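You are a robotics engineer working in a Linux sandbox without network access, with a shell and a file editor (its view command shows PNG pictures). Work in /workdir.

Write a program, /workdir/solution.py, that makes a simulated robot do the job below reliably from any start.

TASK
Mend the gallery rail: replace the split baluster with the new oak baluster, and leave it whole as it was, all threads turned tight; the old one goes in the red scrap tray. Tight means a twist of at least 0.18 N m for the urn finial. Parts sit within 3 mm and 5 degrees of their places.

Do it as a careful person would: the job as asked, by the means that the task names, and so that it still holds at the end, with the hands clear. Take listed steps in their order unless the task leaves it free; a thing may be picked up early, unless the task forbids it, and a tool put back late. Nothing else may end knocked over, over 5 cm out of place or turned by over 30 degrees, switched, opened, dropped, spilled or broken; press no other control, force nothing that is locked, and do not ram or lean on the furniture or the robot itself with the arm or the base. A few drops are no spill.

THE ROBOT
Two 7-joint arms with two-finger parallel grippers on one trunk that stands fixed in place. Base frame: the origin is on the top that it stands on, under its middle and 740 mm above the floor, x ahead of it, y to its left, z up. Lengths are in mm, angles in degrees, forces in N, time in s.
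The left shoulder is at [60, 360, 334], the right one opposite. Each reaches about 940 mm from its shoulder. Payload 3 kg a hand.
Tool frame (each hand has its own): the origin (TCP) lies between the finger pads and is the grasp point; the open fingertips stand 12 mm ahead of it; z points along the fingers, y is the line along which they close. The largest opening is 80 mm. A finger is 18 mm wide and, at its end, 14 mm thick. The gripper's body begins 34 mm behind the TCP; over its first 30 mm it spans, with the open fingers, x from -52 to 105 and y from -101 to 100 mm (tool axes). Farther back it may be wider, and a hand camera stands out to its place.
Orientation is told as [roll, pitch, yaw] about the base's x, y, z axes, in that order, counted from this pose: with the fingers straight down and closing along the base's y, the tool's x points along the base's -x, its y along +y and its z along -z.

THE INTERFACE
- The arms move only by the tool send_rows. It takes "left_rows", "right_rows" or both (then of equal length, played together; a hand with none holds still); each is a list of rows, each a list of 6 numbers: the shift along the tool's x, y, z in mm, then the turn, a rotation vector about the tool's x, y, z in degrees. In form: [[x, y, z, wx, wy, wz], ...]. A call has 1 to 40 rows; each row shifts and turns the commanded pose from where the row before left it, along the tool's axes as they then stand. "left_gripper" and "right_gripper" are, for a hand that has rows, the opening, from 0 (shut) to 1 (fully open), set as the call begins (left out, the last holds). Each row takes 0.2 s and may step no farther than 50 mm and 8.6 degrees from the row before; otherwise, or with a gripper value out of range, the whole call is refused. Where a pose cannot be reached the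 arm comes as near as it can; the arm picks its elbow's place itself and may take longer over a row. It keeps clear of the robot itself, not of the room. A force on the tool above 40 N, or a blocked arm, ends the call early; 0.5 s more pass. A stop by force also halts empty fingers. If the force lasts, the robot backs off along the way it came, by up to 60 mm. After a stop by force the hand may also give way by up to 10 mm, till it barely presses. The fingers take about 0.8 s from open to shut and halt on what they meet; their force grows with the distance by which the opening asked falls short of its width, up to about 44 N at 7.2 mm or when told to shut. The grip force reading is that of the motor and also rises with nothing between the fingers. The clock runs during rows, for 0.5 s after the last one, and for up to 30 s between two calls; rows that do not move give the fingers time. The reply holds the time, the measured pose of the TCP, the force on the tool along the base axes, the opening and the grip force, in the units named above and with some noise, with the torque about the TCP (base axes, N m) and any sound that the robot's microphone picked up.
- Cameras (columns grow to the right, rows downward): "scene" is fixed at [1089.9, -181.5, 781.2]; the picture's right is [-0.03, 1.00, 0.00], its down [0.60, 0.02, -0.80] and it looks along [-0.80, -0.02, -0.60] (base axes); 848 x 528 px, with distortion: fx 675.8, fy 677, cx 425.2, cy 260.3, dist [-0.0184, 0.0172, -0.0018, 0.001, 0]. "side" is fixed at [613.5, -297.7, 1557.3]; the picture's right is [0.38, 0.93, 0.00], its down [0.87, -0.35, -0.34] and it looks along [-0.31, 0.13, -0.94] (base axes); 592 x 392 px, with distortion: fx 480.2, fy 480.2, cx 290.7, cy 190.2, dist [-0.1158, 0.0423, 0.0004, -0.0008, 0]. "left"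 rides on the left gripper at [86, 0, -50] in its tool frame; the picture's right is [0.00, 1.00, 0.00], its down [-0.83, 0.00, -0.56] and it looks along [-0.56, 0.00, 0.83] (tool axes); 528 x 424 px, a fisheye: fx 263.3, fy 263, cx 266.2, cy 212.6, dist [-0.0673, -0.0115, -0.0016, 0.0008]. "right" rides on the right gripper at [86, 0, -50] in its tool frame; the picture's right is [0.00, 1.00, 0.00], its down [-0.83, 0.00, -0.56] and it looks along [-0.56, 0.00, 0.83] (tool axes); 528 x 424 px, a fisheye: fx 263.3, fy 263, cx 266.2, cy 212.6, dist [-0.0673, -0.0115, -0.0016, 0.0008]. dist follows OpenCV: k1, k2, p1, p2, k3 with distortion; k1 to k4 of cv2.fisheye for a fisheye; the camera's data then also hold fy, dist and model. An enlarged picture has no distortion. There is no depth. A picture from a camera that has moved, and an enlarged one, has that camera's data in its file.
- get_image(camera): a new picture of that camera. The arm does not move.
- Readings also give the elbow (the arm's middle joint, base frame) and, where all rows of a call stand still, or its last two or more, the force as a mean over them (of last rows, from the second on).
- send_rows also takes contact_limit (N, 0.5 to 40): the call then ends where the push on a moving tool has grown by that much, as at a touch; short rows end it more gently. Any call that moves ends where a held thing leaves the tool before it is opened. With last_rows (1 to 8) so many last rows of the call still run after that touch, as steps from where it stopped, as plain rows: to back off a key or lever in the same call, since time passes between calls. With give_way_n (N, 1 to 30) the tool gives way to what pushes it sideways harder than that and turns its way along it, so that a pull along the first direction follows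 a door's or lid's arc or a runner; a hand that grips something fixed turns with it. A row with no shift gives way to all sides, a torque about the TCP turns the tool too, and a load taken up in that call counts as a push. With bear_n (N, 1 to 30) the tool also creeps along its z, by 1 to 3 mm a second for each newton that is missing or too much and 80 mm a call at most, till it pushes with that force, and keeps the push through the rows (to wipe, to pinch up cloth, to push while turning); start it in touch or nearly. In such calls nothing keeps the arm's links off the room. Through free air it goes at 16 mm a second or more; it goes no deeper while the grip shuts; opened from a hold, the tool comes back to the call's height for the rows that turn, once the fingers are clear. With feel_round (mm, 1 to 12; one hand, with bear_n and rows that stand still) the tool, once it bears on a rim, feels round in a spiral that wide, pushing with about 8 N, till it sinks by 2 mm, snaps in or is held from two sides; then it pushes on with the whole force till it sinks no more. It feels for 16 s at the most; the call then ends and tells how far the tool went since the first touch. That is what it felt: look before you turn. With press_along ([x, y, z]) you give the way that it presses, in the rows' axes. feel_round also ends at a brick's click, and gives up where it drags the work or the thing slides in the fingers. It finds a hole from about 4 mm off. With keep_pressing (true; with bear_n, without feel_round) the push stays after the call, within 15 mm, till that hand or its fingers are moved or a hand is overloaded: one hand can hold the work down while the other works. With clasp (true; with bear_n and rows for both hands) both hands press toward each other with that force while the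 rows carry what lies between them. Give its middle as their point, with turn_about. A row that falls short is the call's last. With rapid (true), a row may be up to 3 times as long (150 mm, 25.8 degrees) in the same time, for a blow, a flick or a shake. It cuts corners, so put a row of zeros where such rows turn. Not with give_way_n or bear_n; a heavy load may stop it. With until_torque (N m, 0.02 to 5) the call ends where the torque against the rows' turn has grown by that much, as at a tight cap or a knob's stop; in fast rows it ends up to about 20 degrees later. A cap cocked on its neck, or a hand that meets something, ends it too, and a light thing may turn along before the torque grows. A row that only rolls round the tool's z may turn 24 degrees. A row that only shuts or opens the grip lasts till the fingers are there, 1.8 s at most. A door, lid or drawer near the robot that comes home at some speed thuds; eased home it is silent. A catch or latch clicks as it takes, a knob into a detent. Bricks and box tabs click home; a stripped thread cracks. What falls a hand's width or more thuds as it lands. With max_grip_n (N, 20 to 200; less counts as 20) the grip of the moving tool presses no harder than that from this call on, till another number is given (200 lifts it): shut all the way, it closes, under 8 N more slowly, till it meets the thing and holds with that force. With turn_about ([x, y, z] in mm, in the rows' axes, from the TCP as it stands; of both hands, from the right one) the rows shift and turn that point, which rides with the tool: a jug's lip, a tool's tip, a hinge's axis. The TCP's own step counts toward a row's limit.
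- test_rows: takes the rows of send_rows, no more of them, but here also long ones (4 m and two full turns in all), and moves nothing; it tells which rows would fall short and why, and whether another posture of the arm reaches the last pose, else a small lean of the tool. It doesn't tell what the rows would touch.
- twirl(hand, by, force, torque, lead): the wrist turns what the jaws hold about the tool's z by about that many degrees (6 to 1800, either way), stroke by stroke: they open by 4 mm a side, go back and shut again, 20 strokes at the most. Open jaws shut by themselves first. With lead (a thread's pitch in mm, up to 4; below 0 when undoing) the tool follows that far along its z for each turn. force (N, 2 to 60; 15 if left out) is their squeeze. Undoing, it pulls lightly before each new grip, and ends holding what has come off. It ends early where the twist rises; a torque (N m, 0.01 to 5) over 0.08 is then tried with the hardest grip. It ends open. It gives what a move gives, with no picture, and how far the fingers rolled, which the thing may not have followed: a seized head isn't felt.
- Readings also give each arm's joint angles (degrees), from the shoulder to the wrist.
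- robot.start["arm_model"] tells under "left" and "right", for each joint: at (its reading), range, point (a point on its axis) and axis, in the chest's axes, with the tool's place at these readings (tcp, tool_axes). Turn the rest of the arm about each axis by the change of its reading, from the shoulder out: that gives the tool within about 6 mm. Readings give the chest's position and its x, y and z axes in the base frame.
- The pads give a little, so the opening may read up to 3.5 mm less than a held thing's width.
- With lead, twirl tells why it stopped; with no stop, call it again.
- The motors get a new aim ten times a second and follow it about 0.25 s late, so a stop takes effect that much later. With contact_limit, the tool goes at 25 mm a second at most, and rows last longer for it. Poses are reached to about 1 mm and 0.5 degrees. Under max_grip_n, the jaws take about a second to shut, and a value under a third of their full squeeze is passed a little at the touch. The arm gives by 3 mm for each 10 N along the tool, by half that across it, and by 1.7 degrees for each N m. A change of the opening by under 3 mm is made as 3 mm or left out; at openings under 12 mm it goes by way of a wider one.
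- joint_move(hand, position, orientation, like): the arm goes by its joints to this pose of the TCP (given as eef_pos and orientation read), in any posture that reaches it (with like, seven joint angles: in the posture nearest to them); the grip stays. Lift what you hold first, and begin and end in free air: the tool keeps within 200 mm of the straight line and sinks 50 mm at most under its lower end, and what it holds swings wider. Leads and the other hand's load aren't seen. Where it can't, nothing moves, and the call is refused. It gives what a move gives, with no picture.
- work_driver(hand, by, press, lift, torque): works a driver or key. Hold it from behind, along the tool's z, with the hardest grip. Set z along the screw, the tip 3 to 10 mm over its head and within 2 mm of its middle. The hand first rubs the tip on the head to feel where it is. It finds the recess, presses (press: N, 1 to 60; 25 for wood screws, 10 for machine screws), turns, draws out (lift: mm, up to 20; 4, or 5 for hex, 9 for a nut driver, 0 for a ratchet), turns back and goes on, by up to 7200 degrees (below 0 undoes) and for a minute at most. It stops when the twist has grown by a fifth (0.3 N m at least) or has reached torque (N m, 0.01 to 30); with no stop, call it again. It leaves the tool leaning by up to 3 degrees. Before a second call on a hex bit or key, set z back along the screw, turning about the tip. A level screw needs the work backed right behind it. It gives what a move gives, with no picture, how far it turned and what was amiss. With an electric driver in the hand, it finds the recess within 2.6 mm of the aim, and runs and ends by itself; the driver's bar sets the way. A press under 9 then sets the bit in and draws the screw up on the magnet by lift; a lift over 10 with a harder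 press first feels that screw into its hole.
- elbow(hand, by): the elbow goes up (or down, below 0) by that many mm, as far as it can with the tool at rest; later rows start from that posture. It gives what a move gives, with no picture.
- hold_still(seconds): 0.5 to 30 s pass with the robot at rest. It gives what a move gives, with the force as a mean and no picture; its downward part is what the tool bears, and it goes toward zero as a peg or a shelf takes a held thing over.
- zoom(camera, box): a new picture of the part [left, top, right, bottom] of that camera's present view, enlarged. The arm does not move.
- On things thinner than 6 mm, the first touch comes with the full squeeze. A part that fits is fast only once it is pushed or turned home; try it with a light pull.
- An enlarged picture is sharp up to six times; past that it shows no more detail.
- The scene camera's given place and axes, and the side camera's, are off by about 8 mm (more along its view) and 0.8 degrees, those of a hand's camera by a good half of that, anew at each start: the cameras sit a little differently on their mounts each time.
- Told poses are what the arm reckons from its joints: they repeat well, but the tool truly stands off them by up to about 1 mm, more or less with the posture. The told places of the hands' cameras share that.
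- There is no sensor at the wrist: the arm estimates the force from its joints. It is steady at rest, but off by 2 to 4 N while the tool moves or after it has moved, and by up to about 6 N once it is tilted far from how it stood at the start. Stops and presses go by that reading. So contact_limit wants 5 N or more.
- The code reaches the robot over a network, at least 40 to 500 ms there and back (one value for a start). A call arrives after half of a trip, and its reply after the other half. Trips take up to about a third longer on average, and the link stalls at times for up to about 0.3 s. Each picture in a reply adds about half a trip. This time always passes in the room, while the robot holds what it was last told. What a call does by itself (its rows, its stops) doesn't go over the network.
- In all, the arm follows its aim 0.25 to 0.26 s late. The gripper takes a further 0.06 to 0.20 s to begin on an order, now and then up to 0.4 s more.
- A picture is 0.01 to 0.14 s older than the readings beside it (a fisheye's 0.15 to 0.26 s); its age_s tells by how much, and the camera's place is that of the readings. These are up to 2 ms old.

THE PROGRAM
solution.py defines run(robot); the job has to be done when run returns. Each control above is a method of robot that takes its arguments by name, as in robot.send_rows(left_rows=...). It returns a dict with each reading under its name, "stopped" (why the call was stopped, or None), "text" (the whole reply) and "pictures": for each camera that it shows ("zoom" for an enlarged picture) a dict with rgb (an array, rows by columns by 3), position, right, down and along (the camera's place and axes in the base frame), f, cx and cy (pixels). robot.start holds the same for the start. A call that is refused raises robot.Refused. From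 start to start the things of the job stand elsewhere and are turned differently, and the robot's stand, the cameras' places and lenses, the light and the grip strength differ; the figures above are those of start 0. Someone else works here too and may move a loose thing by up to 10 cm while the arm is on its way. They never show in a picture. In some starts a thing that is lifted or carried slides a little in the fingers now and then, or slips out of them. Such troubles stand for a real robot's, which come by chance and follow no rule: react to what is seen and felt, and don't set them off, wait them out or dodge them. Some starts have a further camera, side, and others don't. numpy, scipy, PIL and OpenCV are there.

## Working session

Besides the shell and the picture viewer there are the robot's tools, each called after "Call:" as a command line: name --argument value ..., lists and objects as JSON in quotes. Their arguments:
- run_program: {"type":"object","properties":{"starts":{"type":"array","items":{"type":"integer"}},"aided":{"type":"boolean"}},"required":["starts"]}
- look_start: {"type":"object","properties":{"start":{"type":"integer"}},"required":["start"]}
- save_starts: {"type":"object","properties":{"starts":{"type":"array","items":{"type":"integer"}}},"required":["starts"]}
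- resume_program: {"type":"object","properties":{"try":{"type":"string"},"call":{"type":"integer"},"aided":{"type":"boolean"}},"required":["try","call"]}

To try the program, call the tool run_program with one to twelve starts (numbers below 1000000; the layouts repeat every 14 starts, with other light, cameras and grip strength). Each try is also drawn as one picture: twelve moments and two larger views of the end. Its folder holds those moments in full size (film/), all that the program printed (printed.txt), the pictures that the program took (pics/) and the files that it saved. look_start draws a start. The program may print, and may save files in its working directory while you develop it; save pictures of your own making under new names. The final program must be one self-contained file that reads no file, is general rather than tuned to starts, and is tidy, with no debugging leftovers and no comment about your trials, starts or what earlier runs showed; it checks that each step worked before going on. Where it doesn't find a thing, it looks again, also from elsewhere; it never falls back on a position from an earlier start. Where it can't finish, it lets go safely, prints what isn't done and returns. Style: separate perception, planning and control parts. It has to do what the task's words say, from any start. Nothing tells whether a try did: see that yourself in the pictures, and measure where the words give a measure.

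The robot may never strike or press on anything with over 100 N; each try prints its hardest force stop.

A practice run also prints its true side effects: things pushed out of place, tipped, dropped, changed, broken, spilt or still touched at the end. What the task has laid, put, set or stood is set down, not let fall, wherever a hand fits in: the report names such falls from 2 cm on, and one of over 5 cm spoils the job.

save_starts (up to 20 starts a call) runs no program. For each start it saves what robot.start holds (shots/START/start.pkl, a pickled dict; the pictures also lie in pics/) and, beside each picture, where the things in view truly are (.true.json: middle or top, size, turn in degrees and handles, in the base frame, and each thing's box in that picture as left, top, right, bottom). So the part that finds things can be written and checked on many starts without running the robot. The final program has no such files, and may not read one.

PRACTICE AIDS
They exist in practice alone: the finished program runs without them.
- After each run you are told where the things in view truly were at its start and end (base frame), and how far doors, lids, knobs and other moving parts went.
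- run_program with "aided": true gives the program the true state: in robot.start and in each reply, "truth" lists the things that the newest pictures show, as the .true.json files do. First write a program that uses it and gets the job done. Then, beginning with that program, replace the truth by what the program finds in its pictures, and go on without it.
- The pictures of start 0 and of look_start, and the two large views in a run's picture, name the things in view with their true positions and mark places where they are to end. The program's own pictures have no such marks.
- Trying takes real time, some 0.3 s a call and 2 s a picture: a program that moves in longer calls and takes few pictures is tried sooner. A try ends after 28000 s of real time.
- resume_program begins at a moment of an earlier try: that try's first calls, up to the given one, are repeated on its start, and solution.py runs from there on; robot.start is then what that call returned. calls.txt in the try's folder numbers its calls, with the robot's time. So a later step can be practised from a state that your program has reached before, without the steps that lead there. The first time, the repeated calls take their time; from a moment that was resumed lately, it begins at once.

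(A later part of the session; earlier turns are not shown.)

```bash
cd /workdir; ls; wc -l src/*; cat dev/res.sh; cat dev/build.sh; cat dev/x10.py; ls runs | tail -20
```

```text
dev
pics
runs
shots
solution.py
src
start0
   160 src/00_head.py
   214 src/10_models.py
   304 src/20_sight.py
   123 src/25_scene.py
   336 src/30_arm.py
   368 src/35_plan.py
   262 src/40_control.py
   302 src/45_scout.py
   249 src/47_joiner.py
   173 src/50_job.py
  2491 total
#!/bin/bash
# res.sh run:start:call ...
cd /workdir; s=""; for a in "$@"; do IFS=: read r n c <<<"$a"; s="$s'/workdir/runs/$(printf %03d $((10#$r)))_start$n/state_$(printf %04d $((10#$c)))*',"; done
(echo "STATES=[$s]"; cat dev/${X:-x10}.py) > /tmp/x.py; dev/build.sh /tmp/x.py
#!/bin/bash
# build.sh            -> final file ; build.sh dev/x.py -> dev build with wrapper and experiment
cd /workdir
if [ -z "$1" ]; then cat src/*.py > solution.py; else cat src/*.py dev/wrap.py "$1" > solution.py; fi
python3 -c "import ast;ast.parse(open('/workdir/solution.py').read())" && wc -l solution.py
def run(robot):
    global MOST_SETBACKS
    MOST_SETBACKS=6
    def off(p):
        r=_link(load(robot,p)).readings
        return sum(np.abs(np.array(r[h+'_eef_pos'])-robot.start[h+'_eef_pos']).sum() for h in HANDS)+abs(r['time_s']-robot.start['time_s'])/100
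    best=min(STATES,key=off); print('state',best,off(best))
    job=load(robot,best); job.setbacks=[]; job.work(); job.finish()
046_start1012
046_start1013
047_start1007
047_start1009
048_start28
048_start29
048_start32
048_start33
048_start34
048_start38
048_start41
049_start32
050_start32
051_start28
051_start29
051_start33
051_start34
051_start35
051_start38
051_start41
```

```bash
cd /workdir; cat src/35_plan*
```

```text
# =============================================================================
# Planning: views, grasps and places to park
# =============================================================================

APPROACH = 45.0         # the last straight stretch to a grasp
CARRY_HEIGHT = 80.0     # above all that lies loose
CARRY_COST = 1 / 250    # of each mm that a part is carried, against the score of a posture
FINIAL_GRIP, FINIAL_TIP = 30.0, 26.0   # its height under and over the grasp
FINGER_ROOM, WORKING_ROOM = 42.0, 230.0
HAND_ROOM = {"top rail": 120, "sub rail": 120, "baluster": 160, "tray": 160}   # from the middle, for a tall neighbour
LEAST_STROKE, LONGEST_STROKE = 24, 150


def viewing_pose(target, bearing, distance, lean=0.0):
    """A tool pose whose camera looks down at the target along a bearing, leaning further from the vertical by lean."""
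    T = tool_down((0, 0, 0), bearing) @ turn(Y, -lean)
    sight = rotation(Y * -25) @ Z
    return shifted(T, target - apply(T, CAMERA_ON_TOOL[:3, 3] + sight * distance))


def backed(T, distance):
    return T @ pose(-Z * distance)


def raised(T, height):
    return shifted(T, Z * height)


def all_round(T, step):
    return [turn(Z, angle) @ T for angle in range(0, 360, step)]


def leaning_grasp(height, lean, short=0.0, camera_to_foot=True):
    """On an upright part's axis at that height, the fingers leaning from it and stopping short of it."""
    return backed(pose(Z * height, rotation(Y * -lean)) @ turn(X, 180) @ turn(Z, 180 * camera_to_foot), short)


# grasps: tool poses in the part's axes, for taking it off the frame and putting it on;
# spare_grasps: further ones, for moving it about on the table; symmetry: the turn about its z that leaves it the same;
# width: what the fingers hold; play: how much wider they open; look: where the tool stands to see it, from the grasp;
# pins: its points that have to meet the frame; entry: how high over its seat they meet it
Handling = namedtuple("Handling", "grasps spare_grasps symmetry width play look pins entry")
RAIL_GRASPS = all_round(tool_down(Z * 15.5, 0) @ turn(Y, 12), 180)
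RAIL_LOOK, RAIL_PINS = pose((70, 0, -150)), [X * x for x in STUDS]
SPARE_RAIL_GRASPS = [T for lean in (-20, 25, 40) for T in all_round(tool_down(Z * 16, 0) @ turn(Y, lean), 180)]
END_TO_END = [leaning_grasp(28, 90, 4) @ turn(Z, side) @ turn(Y, lean) for side in (-90, 90) for lean in (0, 25, 45)]
HANDLING = {
    "finial": Handling(all_round(tool_down(Z * FINIAL_GRIP, 0), 30),
                       [T for lean, side in ((36, True), (62, False)) for T in all_round(leaning_grasp(30, lean, 7, side), 45)]
                       + [leaning_grasp(30, lean, 7, side) for lean, side in (
                           (65, True), (90, True), (90, False), (115, False), (135, False))] + END_TO_END,
                       30, 34, 22, pose(-Z * 70), [Z * 0], STUD_TOP - FINIAL_SEAT),
    "top rail": Handling(RAIL_GRASPS, SPARE_RAIL_GRASPS,
                         180, 51, 23, RAIL_LOOK, RAIL_PINS, STUD_TOP - TOP_RAIL_SEAT),
    "sub rail": Handling(RAIL_GRASPS + all_round(tool_down(Z * 14, 0), 180),
                         SPARE_RAIL_GRASPS + all_round(tool_down(Z * 16.5, 0), 180),
                         180, 40, 24, RAIL_LOOK, RAIL_PINS, STUD_TOP - POST_TOP),
    "baluster": Handling([T for lean in (55, 48) for T in all_round(leaning_grasp(123, lean, 8), 90)],
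                         [T for height in (123, 20, 54) for lean, side in ((55, True), (90, True), (90, False), (125, False))
                          for T in all_round(leaning_grasp(height, lean, 7, side), 90)],
                         90, 22, 9, pose(-Z * 90), [Z * 0], BASE_TOP - BALUSTER_SEAT),
}


def handling(part):
    return HANDLING[part.kind.name]


def awkward_grasps(part):
    """A close-set family of grasps, for a part that has fallen where there is little room."""
    if is_rail(part):
        return [T for x, height, lean in product((0, -40, 40), (15, 18), range(-45, 46, 15))
                for T in all_round(tool_down((x, 0, height), 0) @ turn(Y, lean), 180)]
    leans = list(product(range(30, 151, 15), (True, False)))
    if part.kind is BALUSTER_KIND:
        return [T for (height, step), (lean, side), short in product(((20, 90), (123, 90), (54, 30), (68, 30)), leans, (6, 10))
                for T in all_round(leaning_grasp(height, lean, short, side), step)]
    return ([T for (lean, side), short in product(leans, (4, 9)) for T in all_round(leaning_grasp(30, lean, short, side), 15)]
            + [leaning_grasp(28, 90, 4) @ turn(Z, side) @ turn(Y, lean) for side in (-90, 90) for lean in range(-60, 61, 15)])


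def pinches(part):
    """Ways to pinch a lying part so as to slide it, each as tool poses and an opening.

    Where the fingers cannot get round a baluster, their tips can still take a square block from shoulder to shoulder.
    """
    level, reach = level_with(part, part.pose), part.kind.boxes.half.max() - 5
    leaning = np.array([T for lean, side in product((0, 12, 24, 36, 50), (True, False))
                        for T in all_round(leaning_grasp(0, lean, 8, side), 15)])
    for along, wider in product([0] if part.kind is FINIAL_KIND else np.linspace(-reach, reach, 11), (0, 10, 22)):
        poses = level @ pose(X * along) @ leaning
        opening = min(handling(part).width + handling(part).play + wider, FULL_OPENING)
        yield poses[hand_boxes(opening).gap(poses, part.kind.boxes.at(part.pose)) > 1.5], opening
    if part.kind is BALUSTER_KIND:
        yield np.array([pose(apply(part.pose, Z * height), level[:3, :3]) @ turn(Z, side) @ leaning_grasp(0, lean, 22.3)
                        for height, side, lean in product((21, 122), (90, -90), (16, 22, 27, 32))]), 30


def width_held(part, grasp):
    end_to_end = abs(grasp[2, 1]) > 0.7
    return 2 * part.kind.boxes.half[0, 2] if end_to_end else handling(part).width


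def opening_for(part, grasp):
    return width_held(part, grasp) + handling(part).play


def is_rail(part):
    return part.kind is TOP_RAIL_KIND or part.kind is SUB_RAIL_KIND


def turns_of(part, T, least_step=0):
    """The poses that look the same as T."""
    return [T @ spin for spin in all_round(pose(), max(handling(part).symmetry, least_step))]


def level_with(part, T):
    """The middle of a part at pose T, with z up and x the way that it is longest."""
    boxes = part.kind.boxes
    longest = T[:3, np.argmax(boxes.half.max(0))]
    return flat_pose(*apply(T, boxes.centre.mean(0)), heading(longest))


def misplacement(part, A, B):
    """How far a part's corners lie apart between two of its poses."""
    corners = part.kind.boxes.centre[0] + part.kind.boxes.half[0] * CORNERS
    return np.linalg.norm(apply(A, corners) - apply(B, corners), axis=1).max()


def way_in(part, T):
    """From where the part is looked at to its grasp T."""
    return [T @ handling(part).look, backed(T, APPROACH), T]


def way_out(part, T, on_frame):
    """From the grasp T into free air."""
    if not on_frame:
        return [raised(T, CARRY_HEIGHT)]
    if part.kind is BALUSTER_KIND:
        return [raised(T, 26), shifted(T, Z * 62 - unit(T[:3, 2] * [1, 1, 0]) * 70)]
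    return [raised(T, handling(part).entry + 30)]


def parking_gap(part, other):
    """Room to leave between two parts on the table, so that the fingers get at either."""
    return 60 if any(thing.kind is BALUSTER_KIND for thing in (part, other)) else FINGER_ROOM


Goal = namedtuple("Goal", "places merit")   # the places of a goal differ only in how the part is turned
Access = namedtuple("Access", "place postures score rolls")
Transfer = namedtuple("Transfer", "arm grasp pick drop")
Slide = namedtuple("Slide", "arm grasp opening pick way")


class Dispatcher:
    """Chooses the arm, the grasp and the goal for moving a part."""

    def __init__(self, planner):
        self.planner, self.scene = planner, planner.scene

    def seat(self, part):
        """A rail goes back the way round that it was, if it can."""
        return [Goal([Place(T, self.scene.frame)], -5.0 * (is_rail(part) and T[0, 0] < 0))
                for T in turns_of(part, part.seat)]

    def scrap_places(self):
        return [Goal([Place(T, self.scene.tray) for T in turns_of(self.scene.split, spot @ resting.pose)], merit)
                for y, yaw, merit in ((0, 0, 0), (15, 0, -0.5), (-15, 0, -0.5), (0, 18, -1), (0, -18, -1))
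                for spot in [flat_pose(0, y, TRAY_FLOOR, yaw)] for resting in BALUSTER_KIND.restings]

    def free_room(self, part):
        """For each grid cell, how far it lies inside the room where a part may be left."""
        scene = self.scene
        room = np.minimum(room_inside(scene.table.bare) - 12, scene.table.inside - 22)
        for other in scene.standing([part]):
            if other.base is not scene.frame:
                room = np.minimum(room, scene.footprint([other]) - parking_gap(part, other))
                if part.kind is FINIAL_KIND:
                    room = np.minimum(room, np.linalg.norm(GRID - other.middle, axis=-1) - HAND_ROOM.get(other.kind.name, 0))
        return room

    def parking(self, part, spacing=55):
        """Places where a part can wait. The best for the sub rail is on the top rail."""
        scene, room = self.scene, self.free_room(part)
        goals = []
        for rank, (size, restings) in enumerate(resting_sizes(part.kind).items()):
            goals += [Goal([Place(T) for resting in restings for T in turns_of(part, spot @ resting, 60)], merit - 10 * rank)
                      for spot, merit in self.spots(room, *size[:2], part.middle, spacing)]
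        return goals + [Goal(scene.stacked(part), 8)] * bool(scene.stacked(part))

    def spots(self, room, length, width, origin, spacing, count=30):
        """Different flat poses at which a rectangle has room, each with its merit, the best first."""
        centres = GRID[::2, ::2][room[::2, ::2] > width / 2]
        yaws = np.arange(0, 180, 5 if length > width else 180)
        points = np.array(list(product(np.linspace(-length, length, 13) / 2, (-width / 2, 0, width / 2), [0])))
        spare = np.transpose([on_grid(room, centres[:, None] + apply(turn(Z, yaw), points)).min(1) for yaw in yaws])
        merit = (np.minimum(spare, 50) / 50 + np.minimum(self.scene.table.depth(centres), 200)[:, None] / 200
                 + (np.minimum(centres[:, 0], 200) / 200 - np.linalg.norm((centres - origin)[:, :2], axis=1) / 400)[:, None])
        merit[spare < 0] = -np.inf
        found = []
        while len(found) < count and np.isfinite(merit).any():
            i, j = np.unravel_index(np.argmax(merit), merit.shape)
            found.append((flat_pose(*centres[i], yaws[j]), merit[i, j]))
            alike = np.abs((yaws - yaws[j] + 90) % 180 - 90) < 20
            merit[np.ix_(np.linalg.norm(centres - centres[i], axis=1) < spacing, alike)] = -np.inf
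        return found

    def parking_with_room_left(self, part):
        """The same, but for a finial first the places that keep room for the rails."""
        scene, roomy = self.scene, []
        if part.kind is FINIAL_KIND and scene.top_rail.base is scene.frame:
            with suppress(Trouble):
                stand_in = Part(scene.top_rail.name, TOP_RAIL_KIND)
                stand_in.put(self.transfer(scene.top_rail, self.parking(scene.top_rail)).drop.place.pose)
                scene.parts.append(stand_in)
                roomy = self.parking(part)
                scene.parts.pop()
        return [Goal(places, merit + 5) for places, merit in roomy] + self.parking(part)

    def stopovers(self, part, goals):
        """Sets of parking places for a part that cannot go to its goal at once.

        First those from where it can, then those from where it gets to these, then all others.
        """
        elsewhere = [goal for goal in self.parking(part) + self.parking(part, 220)
                     if min(misplacement(part, place.pose, part.pose) for place in goal.places) > 30]
        last = self.leading_to(goals, part, handling(part).grasps, elsewhere)
        yield last
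        yield self.leading_to(last, part, handling(part).grasps + handling(part).spare_grasps,
                              [goal for goal in elsewhere if abs(goal.places[0].pose[2, 2] - part.pose[2, 2]) < 0.7])
        yield [Goal(places, merit + self.planner.random.uniform(0, 3)) for places, merit in elsewhere]

    def leading_to(self, goals, part, grasps, candidates, enough=16):
        """The candidate places from which one of these grasps brings a part to one of the goals."""
        onward = [(arm, grasp) for arm, grasp in product(self.planner.arms.values(), grasps)
                  if self.drops(arm, part, grasp, goals, None, 1)]
        found = []
        for places, merit in sorted(candidates, key=lambda goal: -goal.merit):
            usable = [place for place in places if any(self.access(arm, part, place, grasp) for arm, grasp in onward)]
            found += [Goal(usable, merit)] * bool(usable)
            if len(found) == enough:
                break
        return found

    def access(self, arm, part, place, grasp, near=None, spare=0.0):
        """How the arm gets to a part at a place and away with it, or None.

        near: the posture from which the part is brought there
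        A parking place has to leave some room to spare, and a thread room to roll.
        """
        T, on_frame = place.pose @ grasp, place.base is self.scene.frame
        skip, opening = [part] + self.scene.lying_on(part), opening_for(part, grasp)
        parking, lying = place.base is None and place is not part, place.base is None and place is part
        path, load = way_in(part, T) + way_out(part, T, on_frame), part.kind.boxes.at(inverse(grasp))
        if place.base is self.scene.tray and self.planner.hand_gap(path[:1], load, skip)[0] < 10:
            return None
        reaches = self.planner.reaches(arm, path, opening, skip, 2.5, near, load, 2, spare + 10 * parking, 20 * lying)
        found = [Access(place, postures, score - (near is not None and CARRY_COST * arm.length([near, postures[-1]])), (0, 0))
                 for postures, score in reaches]
        if found and on_frame and part.kind is FINIAL_KIND:
            found = found[::len(found) // 12 + 1]
            ranges = self.planner.roll_ranges(arm, [access.postures[2] for access in found], opening, skip)
            found = [access._replace(score=access.score + 1.5 * np.log(min(np.ptp(rolls), LONGEST_STROKE) / 60), rolls=rolls)
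                     for access, rolls in zip(found, ranges) if np.ptp(rolls) >= LEAST_STROKE and rolls[1] >= LEAST_STROKE / 2]
        return max(found, key=lambda access: access.score, default=None)

    def picks(self, part, grasps, spare=0.0):
        """Arms and grasps that get at a part where it is, the best first."""
        found = [(arm, grasp, self.access(arm, part, part, grasp, spare=spare))
                 for arm, grasp in product(self.planner.arms.values(), grasps)]
        return sorted((pick for pick in found if pick[2]), key=lambda pick: -pick[2].score)

    def drops(self, arm, part, grasp, goals, near, enough=5):
        """Ways to bring a part that is held by this grasp to one of the goals, the best first.

        A rail is awkward to swing round, so that counts against a place.
        """
        found = []
        for places, merit in sorted(goals, key=lambda goal: -goal.merit):
            ways = []
            for access in filter(None, (self.access(arm, part, place, grasp, near) for place in places)):
                swing = is_rail(part) * angle_between(access.place.pose[:3, 0], part.pose[:3, 0])
                ways.append(access._replace(score=access.score + merit - swing / 60))
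            found += sorted(ways, key=lambda access: -access.score)[:1]
            if len(found) == enough:
                break
        return sorted(found, key=lambda access: -access.score)

    def transfer(self, part, goals):
        """The best way to take a part up and to bring it to one of the goals."""
        if self.scene.frame in [part.base] + [goal.places[0].base for goal in goals]:
            choices = [(handling(part).grasps, 0)]
        else:
            plain = handling(part).grasps + handling(part).spare_grasps
            choices = [(plain, 0), (plain + awkward_grasps(part), -8)]
        for grasps, spare in choices:
            options = []
            for arm, grasp, pick in self.picks(part, grasps, spare):
                if sum(option.arm is arm for option in options) < (4 if part.kind is FINIAL_KIND else 40):
                    options += [Transfer(arm, grasp, pick, drop)
                                for drop in self.drops(arm, part, grasp, goals, pick.postures[-1])]
            for attempts in (400, 2000):
                best = self.best_with_a_way(part, options, attempts)
                if best:
                    return best
        raise Trouble(f"no way to move the {part.name}")

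    def best_with_a_way(self, part, options, attempts):
        """The best of these transfers for which a way is found, a detour counting against it; else None."""
        best, best_score = None, -np.inf
        for option in sorted(options, key=lambda option: -option.pick.score - option.drop.score)[:10]:
            arm, grasp, pick, drop = option
            ends = [pick.postures[-1], drop.postures[-1]]
            if pick.score + drop.score <= best_score:
                break
            with suppress(NoWay):
                way = self.planner.route(arm, *ends, width_held(part, grasp), part.kind.boxes.at(inverse(grasp)),
                                         [part] + self.scene.lying_on(part), True, attempts)
                score = pick.score + drop.score - CARRY_COST * (arm.length(ends[:1] + way) - arm.length(ends))
                if score > best_score:
                    best, best_score = option, score
        return best

    def ways_into_the_open(self, part):
        """Free shifts along the table that give a part more room, the best first."""
        boxes, table, obstacles, found = part.kind.boxes, self.scene.table, self.scene.obstacles([part]), []
        room = np.minimum(self.free_room(part), np.minimum(table.from_feet - 200, 40))
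        corners = apply(part.pose, boxes.centre[-1] + boxes.half[-1] * CORNERS)
        for bearing, length in product(range(0, 360, 15), (30, 60, 100, 150, 220)):
            way = rotation(Z * bearing) @ X * length
            gaps = boxes.gap(np.array([shifted(part.pose, step) for step in np.linspace(0, way, 20)]), obstacles)
            gain = on_grid(room, corners + way).mean() - on_grid(room, corners).mean()
            if gaps.min() > min(gaps[0], 3) - 2 and gain > 5 and table.depth(corners + way).min() > 40:
                found.append((way, gain / 20 - length / 200 + self.planner.random.uniform(0, 0.5)))
        return [way for way, _ in sorted(found, key=lambda option: -option[1])]

    def slide(self, part):
        """A good way to slide a part out from where it cannot be picked up, or None."""
        planner, free, holds = self.planner, [], []

        def reach(arm, opening, path):
            return planner.reaches(arm, path, opening, [part], 1.5, spare=-8)[:1]

        for poses, opening in pinches(part):
            boxes = hand_boxes(opening)
            free += [(T, opening) for T in poses[(boxes.lowest(poses) > 0.5) & (planner.hand_gap(poses, boxes, [part]) > 1.5)]]
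        for index, arm in product(planner.random.permutation(len(free))[:150], planner.arms.values()):
            T, opening = free[index]
            holds += [(score, arm, T, opening) for _, score in reach(arm, opening, way_in(part, T))]
        for way in self.ways_into_the_open(part):
            for _, arm, T, opening in sorted(holds, key=lambda hold: -hold[0])[:12]:
                for postures, score in reach(arm, opening, way_in(part, T) + [shifted(T, way), backed(shifted(T, way), APPROACH)]):
                    return Slide(arm, inverse(part.pose) @ T, opening, Access(part, postures, score, None), way)
        return None

    def clearing(self, part):
        """A parked finial that stands near a part, and a way to move it further off."""
        def distance(place):
            return np.linalg.norm(place.pose[:2, 3] - part.middle[:2])

        for finial in sorted(self.scene.finials, key=distance):
            if finial is not part and finial.base is None and distance(finial) < WORKING_ROOM:
                goals = self.parking(finial) + self.parking(finial, 150)
                with suppress(Trouble):
                    return finial, self.transfer(finial, [goal for goal in goals if distance(goal.places[0]) > WORKING_ROOM])
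        raise Trouble(f"no way to get at the {part.name}")
```

```bash
cd /workdir; cat src/47_joiner.py src/50_job.py
```

```text
# =============================================================================
# Control: handling the parts
# =============================================================================

SQUARED_BY_PADS = np.array([1, 0, 1, 0, 1, 0])
PAST_A_HELD_RAIL = (150, -150, 125, -125)   # how far aside the camera sees past it
MOST_TURNS = 10
SNUG, TIGHT = 0.3, 0.22   # N m
NUDGES = [flat_pose(x, y, 0, yaw) for x, y, yaw in (
    (0, 0, 0), (1.3, 0, 0), (-1.3, 0, 0), (0, 1.2, 0), (0, -1.2, 0), (0, 0, 0.4), (0, 0, -0.4), (2.5, 0, 0), (-2.5, 0, 0))]


class Joiner:
    """Takes parts up, sets them down, fits them and turns their threads."""

    def __init__(self, body, scout):
        self.body, self.scout, self.scene = body, scout, body.scene

    def look_at(self, hand, part, access):
        """Goes to where an access begins and measures the part there."""
        self.body.rest(self.body.other(hand))
        self.body.travel(hand, access.postures[0])
        self.remeasure(hand, part)

    def remeasure(self, hand, part):
        """Measures a part, which has to be about where it was."""
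        before = part.pose
        self.scout.measure(hand, part)
        if misplacement(part, before, part.pose) > 12:
            raise Trouble(f"the {part.name} has been moved")

    def approach(self, hand, part, grasp, access):
        """Brings the open fingers round a part."""
        hand.open(opening_for(part, grasp))
        self.look_at(hand, part, access)
        _, near, T = way_in(part, part.pose @ grasp)
        hand.line(near, trim=0.6)
        self.scout.confirm(hand, part)
        hand.way_back = [near]
        hand.glide(T)
        hand.settle([X * 20, -X * 20], 0.4)

    def seize(self, hand, part, grasp):
        offset, base = part.offset, part.base
        miss = untwist(inverse(hand.pose) @ part.pose @ grasp)
        hand.close()
        part.put(twist(miss * SQUARED_BY_PADS) @ inverse(grasp), hand)
        if not hand.grips(part):
            part.put(offset, base)
            raise Trouble(f"the fingers did not get the {part.name}")

    def take(self, hand, part, grasp, access):
        on_frame = part.base is self.scene.frame
        self.approach(hand, part, grasp, access)
        out, part.tight = way_out(part, hand.aim, on_frame), False
        if on_frame and part.kind is FINIAL_KIND:
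            self.unscrew(hand, part, grasp, access)
        else:
            self.seize(hand, part, grasp)
        part.astray = False
        hand.way_back = out
        hand.back_out()
        self.scout.measure_held(hand, part)

    def bring(self, hand, part, access):
        """Carries a held part to its place, and leaves it there."""
        scene, place = self.scene, access.place
        if place.base is scene.tray:
            self.look_at(hand, scene.tray, access)
        elif place.base is scene.top_rail:
            over = hand.arm.tool_at(access.postures[0])[0]
            if self.body.visit(hand, [raised(over @ pose(Y * aside), up) for up, aside in product((0, 50), PAST_A_HELD_RAIL)]):
                self.remeasure(hand, scene.top_rail)
        self.body.travel(hand, access.postures[-1])
        if place.base is not scene.frame:
            self.set_down(hand, part, place)
        elif part.kind is FINIAL_KIND:
            self.screw_on(hand, part, access)
        else:
            self.fit_in(hand, part, place)
        self.leave(hand, part)

    def leave(self, hand, part):
        hand.open(opening_for(part, inverse(part.pose) @ hand.aim))
        clear = hand.way_back[-1] if part.tight else backed(hand.aim, APPROACH)
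        hand.way_back = [backed(clear, FINIAL_TIP if part.kind is FINIAL_KIND else 0)]
        hand.back_out()
        if part.tight:
            self.scout.measure(hand, self.scene.frame)
        self.scout.confirm(hand, part)

    def set_down(self, hand, part, place):
        self.scout.measure_held(hand, part)
        T = place.pose @ inverse(part.offset)
        hand.line(raised(T, 45), trim=0.6)
        hand.way_back = way_out(part, T, False)
        hand.glide(raised(T, 8))
        if not hand.lower(raised(T, -4)) or abs(hand.pose[2, 3] - T[2, 3]) > 4:
            raise Trouble(f"the {part.name} did not come to rest where it should")
        part.put(place.pose)

    def slide(self, hand, part, slide):
        """Slides a part along the table. It has to be looked for afterwards."""
        hand.open(slide.opening)
        self.look_at(hand, part, slide.pick)
        _, near, T = way_in(part, part.pose @ slide.grasp)
        hand.line(near, trim=0.6)
        hand.way_back = [near]
        hand.glide(T)
        hand.settle([Z * 12], 0.5)
        hand.close(20)
        part.put(shifted(part.pose, slide.way))
        part.lose()
        hand.line(shifted(T, slide.way), step=5, contact_limit=15)
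        hand.open(slide.opening)
        hand.way_back = [backed(hand.aim, APPROACH)]
        hand.back_out()

    def let_go(self, hand):
        """Lowers a held part straight down onto whatever is there, and leaves it."""
        part, start = self.body.held(hand), hand.aim
        hand.line(raised(start, -self.body.load(hand).lowest(start[None])[0] - 4), step=4, contact_limit=7)
        hand.open(hand.opening)
        part.lose()
        hand.way_back = [backed(hand.aim, APPROACH)]

    def fit_in(self, hand, part, place):
        """Lowers a baluster into its mortise, or a rail over the studs. After a miss it aims a little aside."""
        pins, entry = handling(part).pins, handling(part).entry
        for nudge in NUDGES:
            self.scout.measure_held(hand, part)
            if part.kind is BALUSTER_KIND:
                self.scout.measure(hand, self.scene.frame)
            seat = place.pose @ nudge
            T = seat @ inverse(part.offset)
            for above in way_out(part, T, True)[::-1]:
                hand.line(above, trim=0.6)
            hand.way_back = way_out(part, T, True)
            hand.glide(raised(T, entry + 5))
            hand.settle(apply(part.offset, pins))
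            if self.sinks(hand, part, seat, T, entry - 8) and self.sinks(hand, part, seat, T, 0):
                return part.put(place.offset, self.scene.frame)
            hand.back_out()
        raise Trouble(f"the {part.name} does not go into its place")

    def sinks(self, hand, part, seat, T, height):
        """Lowers a held part to a height over its seat; tells whether it got there squarely."""
        hand.lower(raised(T, height or -4.5))
        self.scout.measure_held(hand, part)
        pins = handling(part).pins
        return np.abs(apply(part.pose, pins) - apply(raised(seat, height), pins)).max() < 3

    def stroke(self, hand, access, ahead=0.0):
        """The rolls from the planned grasp at which a forward stroke at a finial begins and ends."""
        low, high = (hand.room_to_roll(roll, ahead) for roll in access.rolls)
        length = min(high - low, LONGEST_STROKE)
        if length < LEAST_STROKE / 2:
            raise Trouble("there is no room to turn the finial")
        first = np.clip(-length / 2, low, high - length)
        return first, first + length

    def unscrew(self, hand, part, grasp, access):
        """From open fingers round a finial to holding it just over its stud. While it turns, it counts as lost."""
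        first, last = self.stroke(hand, access)
        roll, travel = 0.0, max(part.offset[2, 3] - FINIAL_SEAT - 1, 0)
        part.lose()
        hand.open(handling(part).width + 14)
        for needed in THREAD_LENGTH + THREAD_PITCH * np.array([0.6, 2.5, 5]):
            while travel < needed:
                risen = hand.aim[2, 3] - FINIAL_SEAT - FINIAL_GRIP
                hand.roll(last - roll, hand.opening, min(travel, THREAD_LENGTH) - risen)
                hand.roll(first - last, 0)
                roll, travel = first, travel + THREAD_PITCH * (last - first) / 360
            hand.roll(-roll, hand.opening)
            roll, T = 0.0, hand.aim
            hand.settle([Z * 0], 0.5)
            hand.close()
            part.put(inverse(grasp), hand)
            hand.way_back = [raised(T, 30)]
            if not hand.line(raised(T, 11), step=3, contact_limit=12) and self.scout.stays_down(hand, part):
                return
            part.lose()
            hand.line(T, step=3)
        raise Trouble("the finial does not come off")

    def screw_on(self, hand, part, access):
        self.scout.measure_held(hand, part)
        if angle_between(part.offset[:3, 2], -Z) > 3 or np.hypot(*part.offset[:2, 3]) > 2.5:
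            raise Trouble("the finial sits askew in the fingers")
        self.scout.measure(hand, self.scene.frame)
        foot, entry = self.scout.stud_foot(hand, part), handling(part).entry
        first, last = self.stroke(hand, access, hand.aim[2, 3] - foot[2] - FINIAL_GRIP - entry / 2)
        on_axis = tool_down(foot + Z * FINIAL_GRIP, heading(-hand.aim[:3, 0]))
        T = pose(foot, on_axis[:3, :3]) @ pose(-part.offset[:3, 3])
        hand.way_back = way_out(part, T, True)
        hand.line(raised(T, entry + 6), trim=0.6)
        hand.settle([part.offset[:3, 3]])
        if not hand.lower(raised(T, entry - 5)):
            raise Trouble("the finial did not meet its stud")
        hand.roll(np.clip(last, 0, 40))
        part.lose()
        hand.roll(first - np.clip(last, 0, 40), handling(part).width + 14)
        self.tighten(hand, part, raised(on_axis, THREAD_LENGTH) @ turn(Z, first), last - first)

    def retighten(self, hand, part, grasp, access):
        self.approach(hand, part, grasp, access)
        first, last = self.stroke(hand, access)
        hand.roll(first)
        part.lose()
        self.tighten(hand, part, hand.aim, last - first)
        self.leave(hand, part)

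    def tighten(self, hand, part, start, length):
        """Turns a finial down its thread, by strokes that each begin at the pose start, till it proves tight."""
        depth, idle = start[2, 3] - FINIAL_SEAT - FINIAL_GRIP, []
        for turned_so_far in np.arange(length, MOST_TURNS * 360, length):
            snug = hand.twirl(length, SNUG)
            idle.append(hand.twist_felt())
            if snug:
                start = pose((*hand.pose[:2, 3], start[2, 3]), start[:3, :3])
            again = raised(start, -min(THREAD_PITCH * turned_so_far / 360, depth))
            hand.roll_to(again)
            idle.append(hand.twist_felt())
            if snug:
                part.tight = self.bears_twist(hand, np.mean(idle), min(length, 24))
                if part.tight:
                    return part.put(part.seat, self.scene.frame)
                hand.open(hand.opening)
                hand.roll_to(again)
        part.astray = True
        raise Trouble("the finial does not come tight")

    def bears_twist(self, hand, idle, most_roll):
        """Turns on in small steps, with a grip that slips before the thread can strip; tells whether it stays tight.

        idle: what the twist reads with open fingers
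        """
        hand.close(30)
        felt = []
        for _ in range(int(most_roll / 2)):
            hand.roll(2)
            felt.append(hand.twist_felt())
            hand.send([STILL])
            felt.append(hand.twist_felt())
            if len(felt) >= 12 and np.mean(felt[-8:]) - idle > TIGHT:
                return True
        return False


# =============================================================================
# The job
# =============================================================================

MOST_SETBACKS, MOST_IN_A_ROW = 25, 7


class Job:
    """Does whatever step the state of the scene calls for, till none is left."""

    def __init__(self, robot):
        hands = Link(robot).hands
        self.scene = Scene([hand.arm.foot for hand in hands.values()])
        self.body = Body(hands, self.scene)
        self.dispatcher = Dispatcher(self.body.planner)
        self.scout = Scout(self.body)
        self.joiner = Joiner(self.body, self.scout)
        self.inspected = False
        self.setbacks = []

    def due_steps(self):
        """The steps that can come next, each as its name and a function that does it, the first choice first."""
        scene, body, dispatcher, split = self.scene, self.body, self.dispatcher, self.scene.split
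        if split is None:
            return [("find the parts", lambda: self.scout.explore(body.hands[HANDS[len(self.setbacks) % 2]]))]
        for hand in body.hands.values():
            if body.held(hand):
                return [(f"put the {body.held(hand).name} aside", lambda: self.put_aside(hand))]
        for part in scene.parts:
            if part.lost:
                return [(f"find the {part.name}", lambda: self.scout.search(part))]
        missing = sorted((part for part in scene.loose() if part.seat is not None and part is not split),
                         key=lambda part: part.seat[2, 3])
        wrong = [part for part in scene.seated() if part.astray or part is split]
        lowest = min((part.seat[2, 3] for part in wrong + missing), default=np.inf)
        in_the_way = wrong + [part for part in scene.seated() if part.seat[2, 3] > lowest]
        top = max(in_the_way, key=lambda part: part.seat[2, 3], default=None)
        slack = [part for part in scene.finials if part.base is scene.frame and not part.tight]
        scrap = [(f"scrap the {split.name}", lambda: self.move(split, dispatcher.scrap_places()))] * (not scene.in_tray(split))
        if top is split:
            return scrap
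        if top:
            return [(f"take off the {top.name}", lambda: self.move(top, dispatcher.parking_with_room_left(top)))]
        if slack:
            return scrap + [(f"tighten the {slack[0].name}", lambda: self.retighten(slack[0]))]
        if missing:
            return scrap + [(f"fit the {part.name}", partial(self.move, part, dispatcher.seat(part)))
                            for part in missing if part.seat[2, 3] == lowest]
        return scrap or [("check the result", self.inspect)] * (not self.inspected)

    def next_step(self):
        """The step to take now, or None when all is done. One that keeps failing lets another go first."""
        return min(self.due_steps(), key=lambda step: self.setbacks.count(step[0]) // 2, default=None)

    def ready(self, arm):
        """The hand of an arm, its camera calibrated."""
        hand = self.body.hands[arm.name]
        if not hand.calibrated:
            self.scout.calibrate(hand)
        return hand

    def move(self, part, goals):
        """Brings a part to one of the goals or, where that cannot be done in one go, to a better place on the table."""
        self.inspected = False
        try:
            transfer = self.dispatcher.transfer(part, goals)
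        except Trouble:
            self.shift(part, goals)
            raise Trouble(f"the {part.name} needed a stopover")
        self.carry_out(part, transfer)

    def shift(self, part, goals):
        """Carries a part to a better place on the table; failing that, slides it into the open, or makes room round it."""
        for stopovers in filter(None, self.dispatcher.stopovers(part, goals)):
            try:
                transfer = self.dispatcher.transfer(part, stopovers)
            except Trouble:
                continue
            return self.carry_out(part, transfer)
        if part.base:
            raise Trouble(f"no way to move the {part.name}")
        slide = self.dispatcher.slide(part)
        if slide:
            self.joiner.slide(self.ready(slide.arm), part, slide)
        else:
            self.carry_out(*self.dispatcher.clearing(part))

    def carry_out(self, part, transfer):
        arm, grasp, pick, drop = transfer
        hand = self.ready(arm)
        if drop.place.base is self.scene.frame and is_rail(part):
            self.joiner.look_at(hand, self.scene.frame, drop)
        self.joiner.take(hand, part, grasp, pick)
        self.joiner.bring(hand, part, drop)

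    def put_aside(self, hand):
        """Parks the part that a hand holds or, where there is no room for it, puts it back in its seat."""
        part, dispatcher = self.body.held(hand), self.dispatcher
        for goals in (dispatcher.parking(part), dispatcher.seat(part)):
            for drop in dispatcher.drops(hand.arm, part, inverse(part.offset), goals, hand.arm.q):
                with suppress(NoWay):
                    return self.joiner.bring(hand, part, drop)
        raise Trouble(f"no place for the {part.name}")

    def retighten(self, part):
        for arm, grasp, pick in self.dispatcher.picks(part, handling(part).grasps):
            return self.joiner.retighten(self.ready(arm), part, grasp, pick)
        raise Trouble("no way to get at the finial")

    def inspect(self):
        self.scout.inspect()
        self.inspected = True

    def recover(self):
        """Brings both hands into free air after a step has gone wrong."""
        for hand in self.body.hands.values():
            part = self.body.held(hand)
            if part and not hand.grips(part):
                part.lose()
            with suppress(Trouble):
                if not self.body.held(hand):
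                    hand.open(hand.opening)
                hand.back_out()
            hand.way_back = []

    def work(self):
        streak = 0
        while len(self.setbacks) < MOST_SETBACKS and streak < MOST_IN_A_ROW:
            step = self.next_step()
            if step is None:
                return
            try:
                print(f"Step: {step[0]}")
                step[1]()
                streak = 0
            except Trouble as trouble:
                print(f"Setback: {trouble}")
                self.setbacks.append(step[0])
                streak += 1
                self.recover()

    def open_points(self):
        """All that is not done."""
        scene = self.scene
        if scene.split is None:
            return ["not all parts found"]
        points = [f"{part.name} not in its place" for part in scene.parts
                  if part.seat is not None and part is not scene.split and (part.base is not scene.frame or part.astray)]
        points += [f"{part.name} not tight" for part in scene.finials if not part.tight]
        points += ["split baluster not in the tray"] * (not scene.in_tray(scene.split))
        return points or ["result not checked"] * (not self.inspected)

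    def finish(self):
        """Leaves the hands empty and clear, and tells how the job stands."""
        for hand in self.body.hands.values():
            for attempt in (self.put_aside, self.joiner.let_go):
                if self.body.held(hand):
                    with suppress(Trouble):
                        attempt(hand)
                    self.recover()
        for hand in self.body.hands.values():
            with suppress(Trouble):
                self.body.rest(hand)
        points = self.open_points()
        print(f"Not done: {'; '.join(points)}." if points else "The gallery rail is mended.")


def run(robot):
    job = Job(robot)
    job.work()
    job.finish()
```

```bash
cd /workdir; cat dev/wrap.py; ls runs/051_start28/state_0523* runs/051_start33/state_0522* runs/051_start34/state_0617* runs/051_start35/state_0479* runs/051_start38/state_0578* runs/049_start32/state_0615*
```

```text
# ---------------- dev wrapper ----------------
import time as _time, pickle as _pickle, os as _os, sys as _sys
np.set_printoptions(suppress=True,linewidth=220,precision=2)
_T0=_time.time()
_LOG=open('log.txt','w',buffering=1)
_print=print
def log(*a): _print(*a,file=_LOG)
class Spy:
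    def __init__(s,r,n=0): s.r=r; s.start=r.start; s.Refused=r.Refused; s.n=n; s.truth={}; s.last=r.start
    def __getattr__(s,name):
        f=getattr(s.r,name)
        def g(**kw):
            t=_time.time(); s.n+=1
            try: r=f(**kw)
            except s.Refused as e: log(f'#{s.n}',name,'REFUSED',e,kw); raise
            h=kw.get('hand') or kw.get('camera') or ('left' if 'left_rows' in kw else 'right')
            k={a.replace(h+'_',''):(b if 'rows' not in a else f'{len(b)}:{np.sum(b,0).round(1).tolist()}') for a,b in kw.items() if a not in('hand','camera','position','orientation','like')}
            o=f"#{s.n} {_time.time()-_T0:.0f}s {name} {h[0]} {' '.join(f'{a}={b}' for a,b in k.items())}"
            if h+'_eef_pos' in r:
                s.last=r
                o+=f" t={r['time_s']} p={r[h+'_eef_pos']} o={r[h+'_orientation']} F={r[h+'_contact_force']} M={r[h+'_moment']} w={r[h+'_gripper_width']}/{r[h+'_grip_force']}".replace(', ',',')
                if 'like' in kw: o+=f" q={np.round(r[h+'_joint angles']).astype(int).tolist()} dq={np.abs(np.array(r[h+'_joint angles'])-kw['like']).max():.0f}".replace(', ',',')
                extra=[l for l in r['text'].split('\n') if not l.startswith(('left_','right_','time_s','chest','head pan')) and 'joints allow' not in l]
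                if extra: o+='\n     >> '+' | '.join(extra)
            log(o)
            if 'truth' in r and name in('get_image','zoom'):
                new=[f"{t['name'][:9]}{[int(v) for v in t['centre']]}/{t['yaw']:.0f}/{t['tilt']:.0f}".replace(' ','') for t in r['truth'] if 'centre' in t and 'yaw' in t]
                ch=[x for x in new if x not in s.truth]
                for x in new: s.truth[x]=1
                if ch: log('     TRUTH',' '.join(ch))
            return r
        return g
_fit_pose=fit_pose
_FITS=[0]
def overlay(view,shape,others=Shape()):
    im=(255*(view.rgb/255.)**.7).astype('u1')
    e=view.visible_edges(shape,others,600)
    for u,v in view.project(e[:,0])[0]: cv2.circle(im,(int(round(u*16)),int(round(v*16))),8,(0,255,0),-1,cv2.LINE_AA,4)
    return cv2.copyMakeBorder(im,0,max(0,528-im.shape[0]),0,0,cv2.BORDER_CONSTANT)[:528]
def fit_pose(views,shape,guess,spread,others=Shape(),pivot=None):
    f=_fit_pose(views,shape,guess,spread,others,pivot); _FITS[0]+=1
    pv=guess if pivot is None else pivot
    log(f"   fit{_FITS[0]} {_sys._getframe(1).f_code.co_name} d={untwist(inverse(pv)@f.pose@inverse(guess)@pv)} at={f.pose[:3,3]} yaw={heading(f.pose[:3,0]):.2f} m={f.match:.2f} n={f.count} sd={np.sqrt(np.diag(np.linalg.inv(f.information+np.diag(np.array(spread,float)**-2))))}")
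    if views: cv2.imwrite(f'fit{_FITS[0]:03d}.jpg',np.hstack([overlay(v,shape.at(f.pose),others) for v in views[:4]])[...,::-1])
    return f
_solve_mount=solve_mount
def solve_mount(s):
    r=_solve_mount(s); log('   MOUNT',untwist(inverse(CAMERA_ON_TOOL)@r[0]),'frame',untwist(r[1])); return r
_Trouble_init=Trouble.__init__
def _ti(s,*a): _Trouble_init(s,*a); log('   TROUBLE',*a)
Trouble.__init__=_ti
def _link(job): return job.body.hands['left'].link
def save(job,name):
    link=_link(job); spy=link.robot; link.robot=None
    for v in job.scout.views+[h.first_view for h in job.body.hands.values()]: v.__dict__.pop('logarithm',None); v.__dict__.pop('tints',None)
    keep=job.scout.views
    if name!='explored': job.scout.views=[]
    class P(_pickle.Pickler):
        def persistent_id(s,o):
            if isinstance(o,type) and globals().get(o.__name__) is o and o.__name__ not in('Rotation',): return o.__name__
            if isinstance(o,Kind): return next(k for k,v in globals().items() if v is o and k.endswith('_KIND'))
    link.readings.pop('pictures',None)
    with open(f'state_{spy.n:04d}_{name}.pkl','wb') as f: P(f).dump(job)
    job.scout.views=keep
    link.robot=spy; log('=== SAVED',spy.n,name)
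def load(robot,pattern):
    import glob
    path=glob.glob(pattern)[0]
    class U(_pickle.Unpickler):
        def persistent_load(s,k): return globals()[k]
    job=U(open(path,'rb')).load(); _link(job).robot=Spy(robot,int(_os.path.basename(path).split('_')[1]))
    if not isinstance(job.setbacks,list): job.setbacks=[]
    return job
def print(*a): _print(*a); log('###',f'{_time.time()-_T0:.0f}s cpu={_time.process_time():.0f}',*a)
_next_step=Job.next_step
def _ns(job):
    step=_next_step(job)
    if job.scene.split is not None:
        save(job,'explored' if not getattr(job,'_ex',0) else (step[0] if step else 'done').replace(' ','-')); job._ex=1
    return step
Job.next_step=_ns
_transfer=Dispatcher.transfer
def _tr(s,part,goals):
    t0=_time.process_time(); t=_transfer(s,part,goals); P=t.drop.place.pose
    log(f'   PLAN {part.name} {t.arm.name} scores {t.pick.score:.1f} {t.drop.score:.1f} to {apply(P,part.kind.boxes.centre.mean(0))} yaw {heading(level_with(part,P)[:3,0]):.0f} cpu {_time.process_time()-t0:.0f}'); return t
Dispatcher.transfer=_tr
_mh=Scout.measure_held
def _m(s,hand,part):
    o=part.offset; _mh(s,hand,part); g=min(handling(part).grasps,key=lambda g:np.abs(untwist(part.offset@g)).sum())
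    log('   HELD',part.name,'change',untwist(part.offset@inverse(o)),'vs nominal',untwist(part.offset@g),'at',part.pose[:3,3])
Scout.measure_held=_m
_taped=Scout.taped
def _tp(s,part,views):
    r=_taped(s,part,views); log('   TAPE',round(r,2)); return r
Scout.taped=_tp
runs/049_start32/state_0615_fit-the-new-baluster.pkl
runs/051_start28/state_0523_fit-the-new-baluster.pkl
runs/051_start33/state_0522_fit-the-new-baluster.pkl
runs/051_start34/state_0617_fit-the-new-baluster.pkl
runs/051_start35/state_0479_fit-the-new-baluster.pkl
runs/051_start38/state_0578_fit-the-new-baluster.pkl
```

```bash
cd /workdir; dev/res.sh 51:28:523 51:33:522 51:34:617 51:35:479 51:38:578 49:32:615
```

```text
2597 solution.py
```

Call:
resume_program --try "051_start28" --call 523 --aided true

```text
start 28: the program ran to its end; ended at 2359 s after 886 calls; force stops 0; side effects: none; picture: runs/052_start28/film.png
truly, at the start (base frame, mm): gallery base rail middle [148.0, -87.0, 95.0], turned 29.0 degrees; oak baluster middle [51.0, -143.0, 90.0], turned 29.0 degrees; oak baluster middle [99.0, -115.0, 90.0], turned 29.0 degrees; oak baluster middle [148.0, -87.0, 90.0], turned 29.0 degrees; oak baluster middle [433.0, -61.0, 11.0], turned 53.0 degrees; oak baluster middle [246.0, -32.0, 90.0], turned 29.0 degrees; mortised sub rail middle [148.0, -87.0, 157.0], turned 29.0 degrees; molded top rail middle [148.0, -87.0, 173.0], turned 29.0 degrees; urn finial middle [2.0, -170.0, 209.0], turned 29.0 degrees; urn finial middle [294.0, -5.0, 209.0], turned 29.0 degrees; split baluster middle [197.0, -60.0, 90.0], turned 29.0 degrees; red scrap tray top [417.0, 106.0, 4.0], turned 45.0 degrees; red scrap tray middle [417.0, 106.0, 15.0], turned 45.0 degrees
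truly, at the end (base frame, mm): gallery base rail middle [148.0, -88.0, 95.0], turned 29.0 degrees; oak baluster middle [51.0, -143.0, 90.0], turned 29.0 degrees; oak baluster middle [99.0, -115.0, 90.0], turned 29.0 degrees; oak baluster middle [148.0, -88.0, 90.0], turned 29.0 degrees; oak baluster middle [197.0, -60.0, 90.0], turned -151.0 degrees; oak baluster middle [246.0, -33.0, 90.0], turned 29.0 degrees; mortised sub rail middle [149.0, -88.0, 157.0], turned 29.0 degrees; molded top rail middle [149.0, -88.0, 173.0], turned 29.0 degrees; urn finial middle [2.0, -170.0, 209.0], turned -155.0 degrees; urn finial middle [295.0, -6.0, 209.0], turned -117.0 degrees; split baluster middle [418.0, 105.0, 15.0], turned -135.0 degrees; red scrap tray top [417.0, 106.0, 4.0], turned 45.0 degrees
state /workdir/runs/051_start28/state_0523* 0.601999999999919
Step: fit the new baluster
Setback: the new baluster needed a stopover
Step: find the new baluster
Step: fit the new baluster
Step: fit the sub rail
Step: fit the top rail
Setback: the top rail does not go into its place
Step: put the top rail aside
Step: fit the top rail
Step: fit the first finial
Step: fit the second finial
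Setback: the right arm was stopped: stopped (right hand): the held thing left the tool; the commanded pose is now the measured one
Step: find the second finial
Step: fit the second finial
Setback: the second finial needed a stopover
Step: fit the second finial
Setback: the gallery base is not where it was
Step: put the second finial aside
Step: find the gallery base
Step: fit the second finial
Step: check the result
The gallery rail is mended.
```

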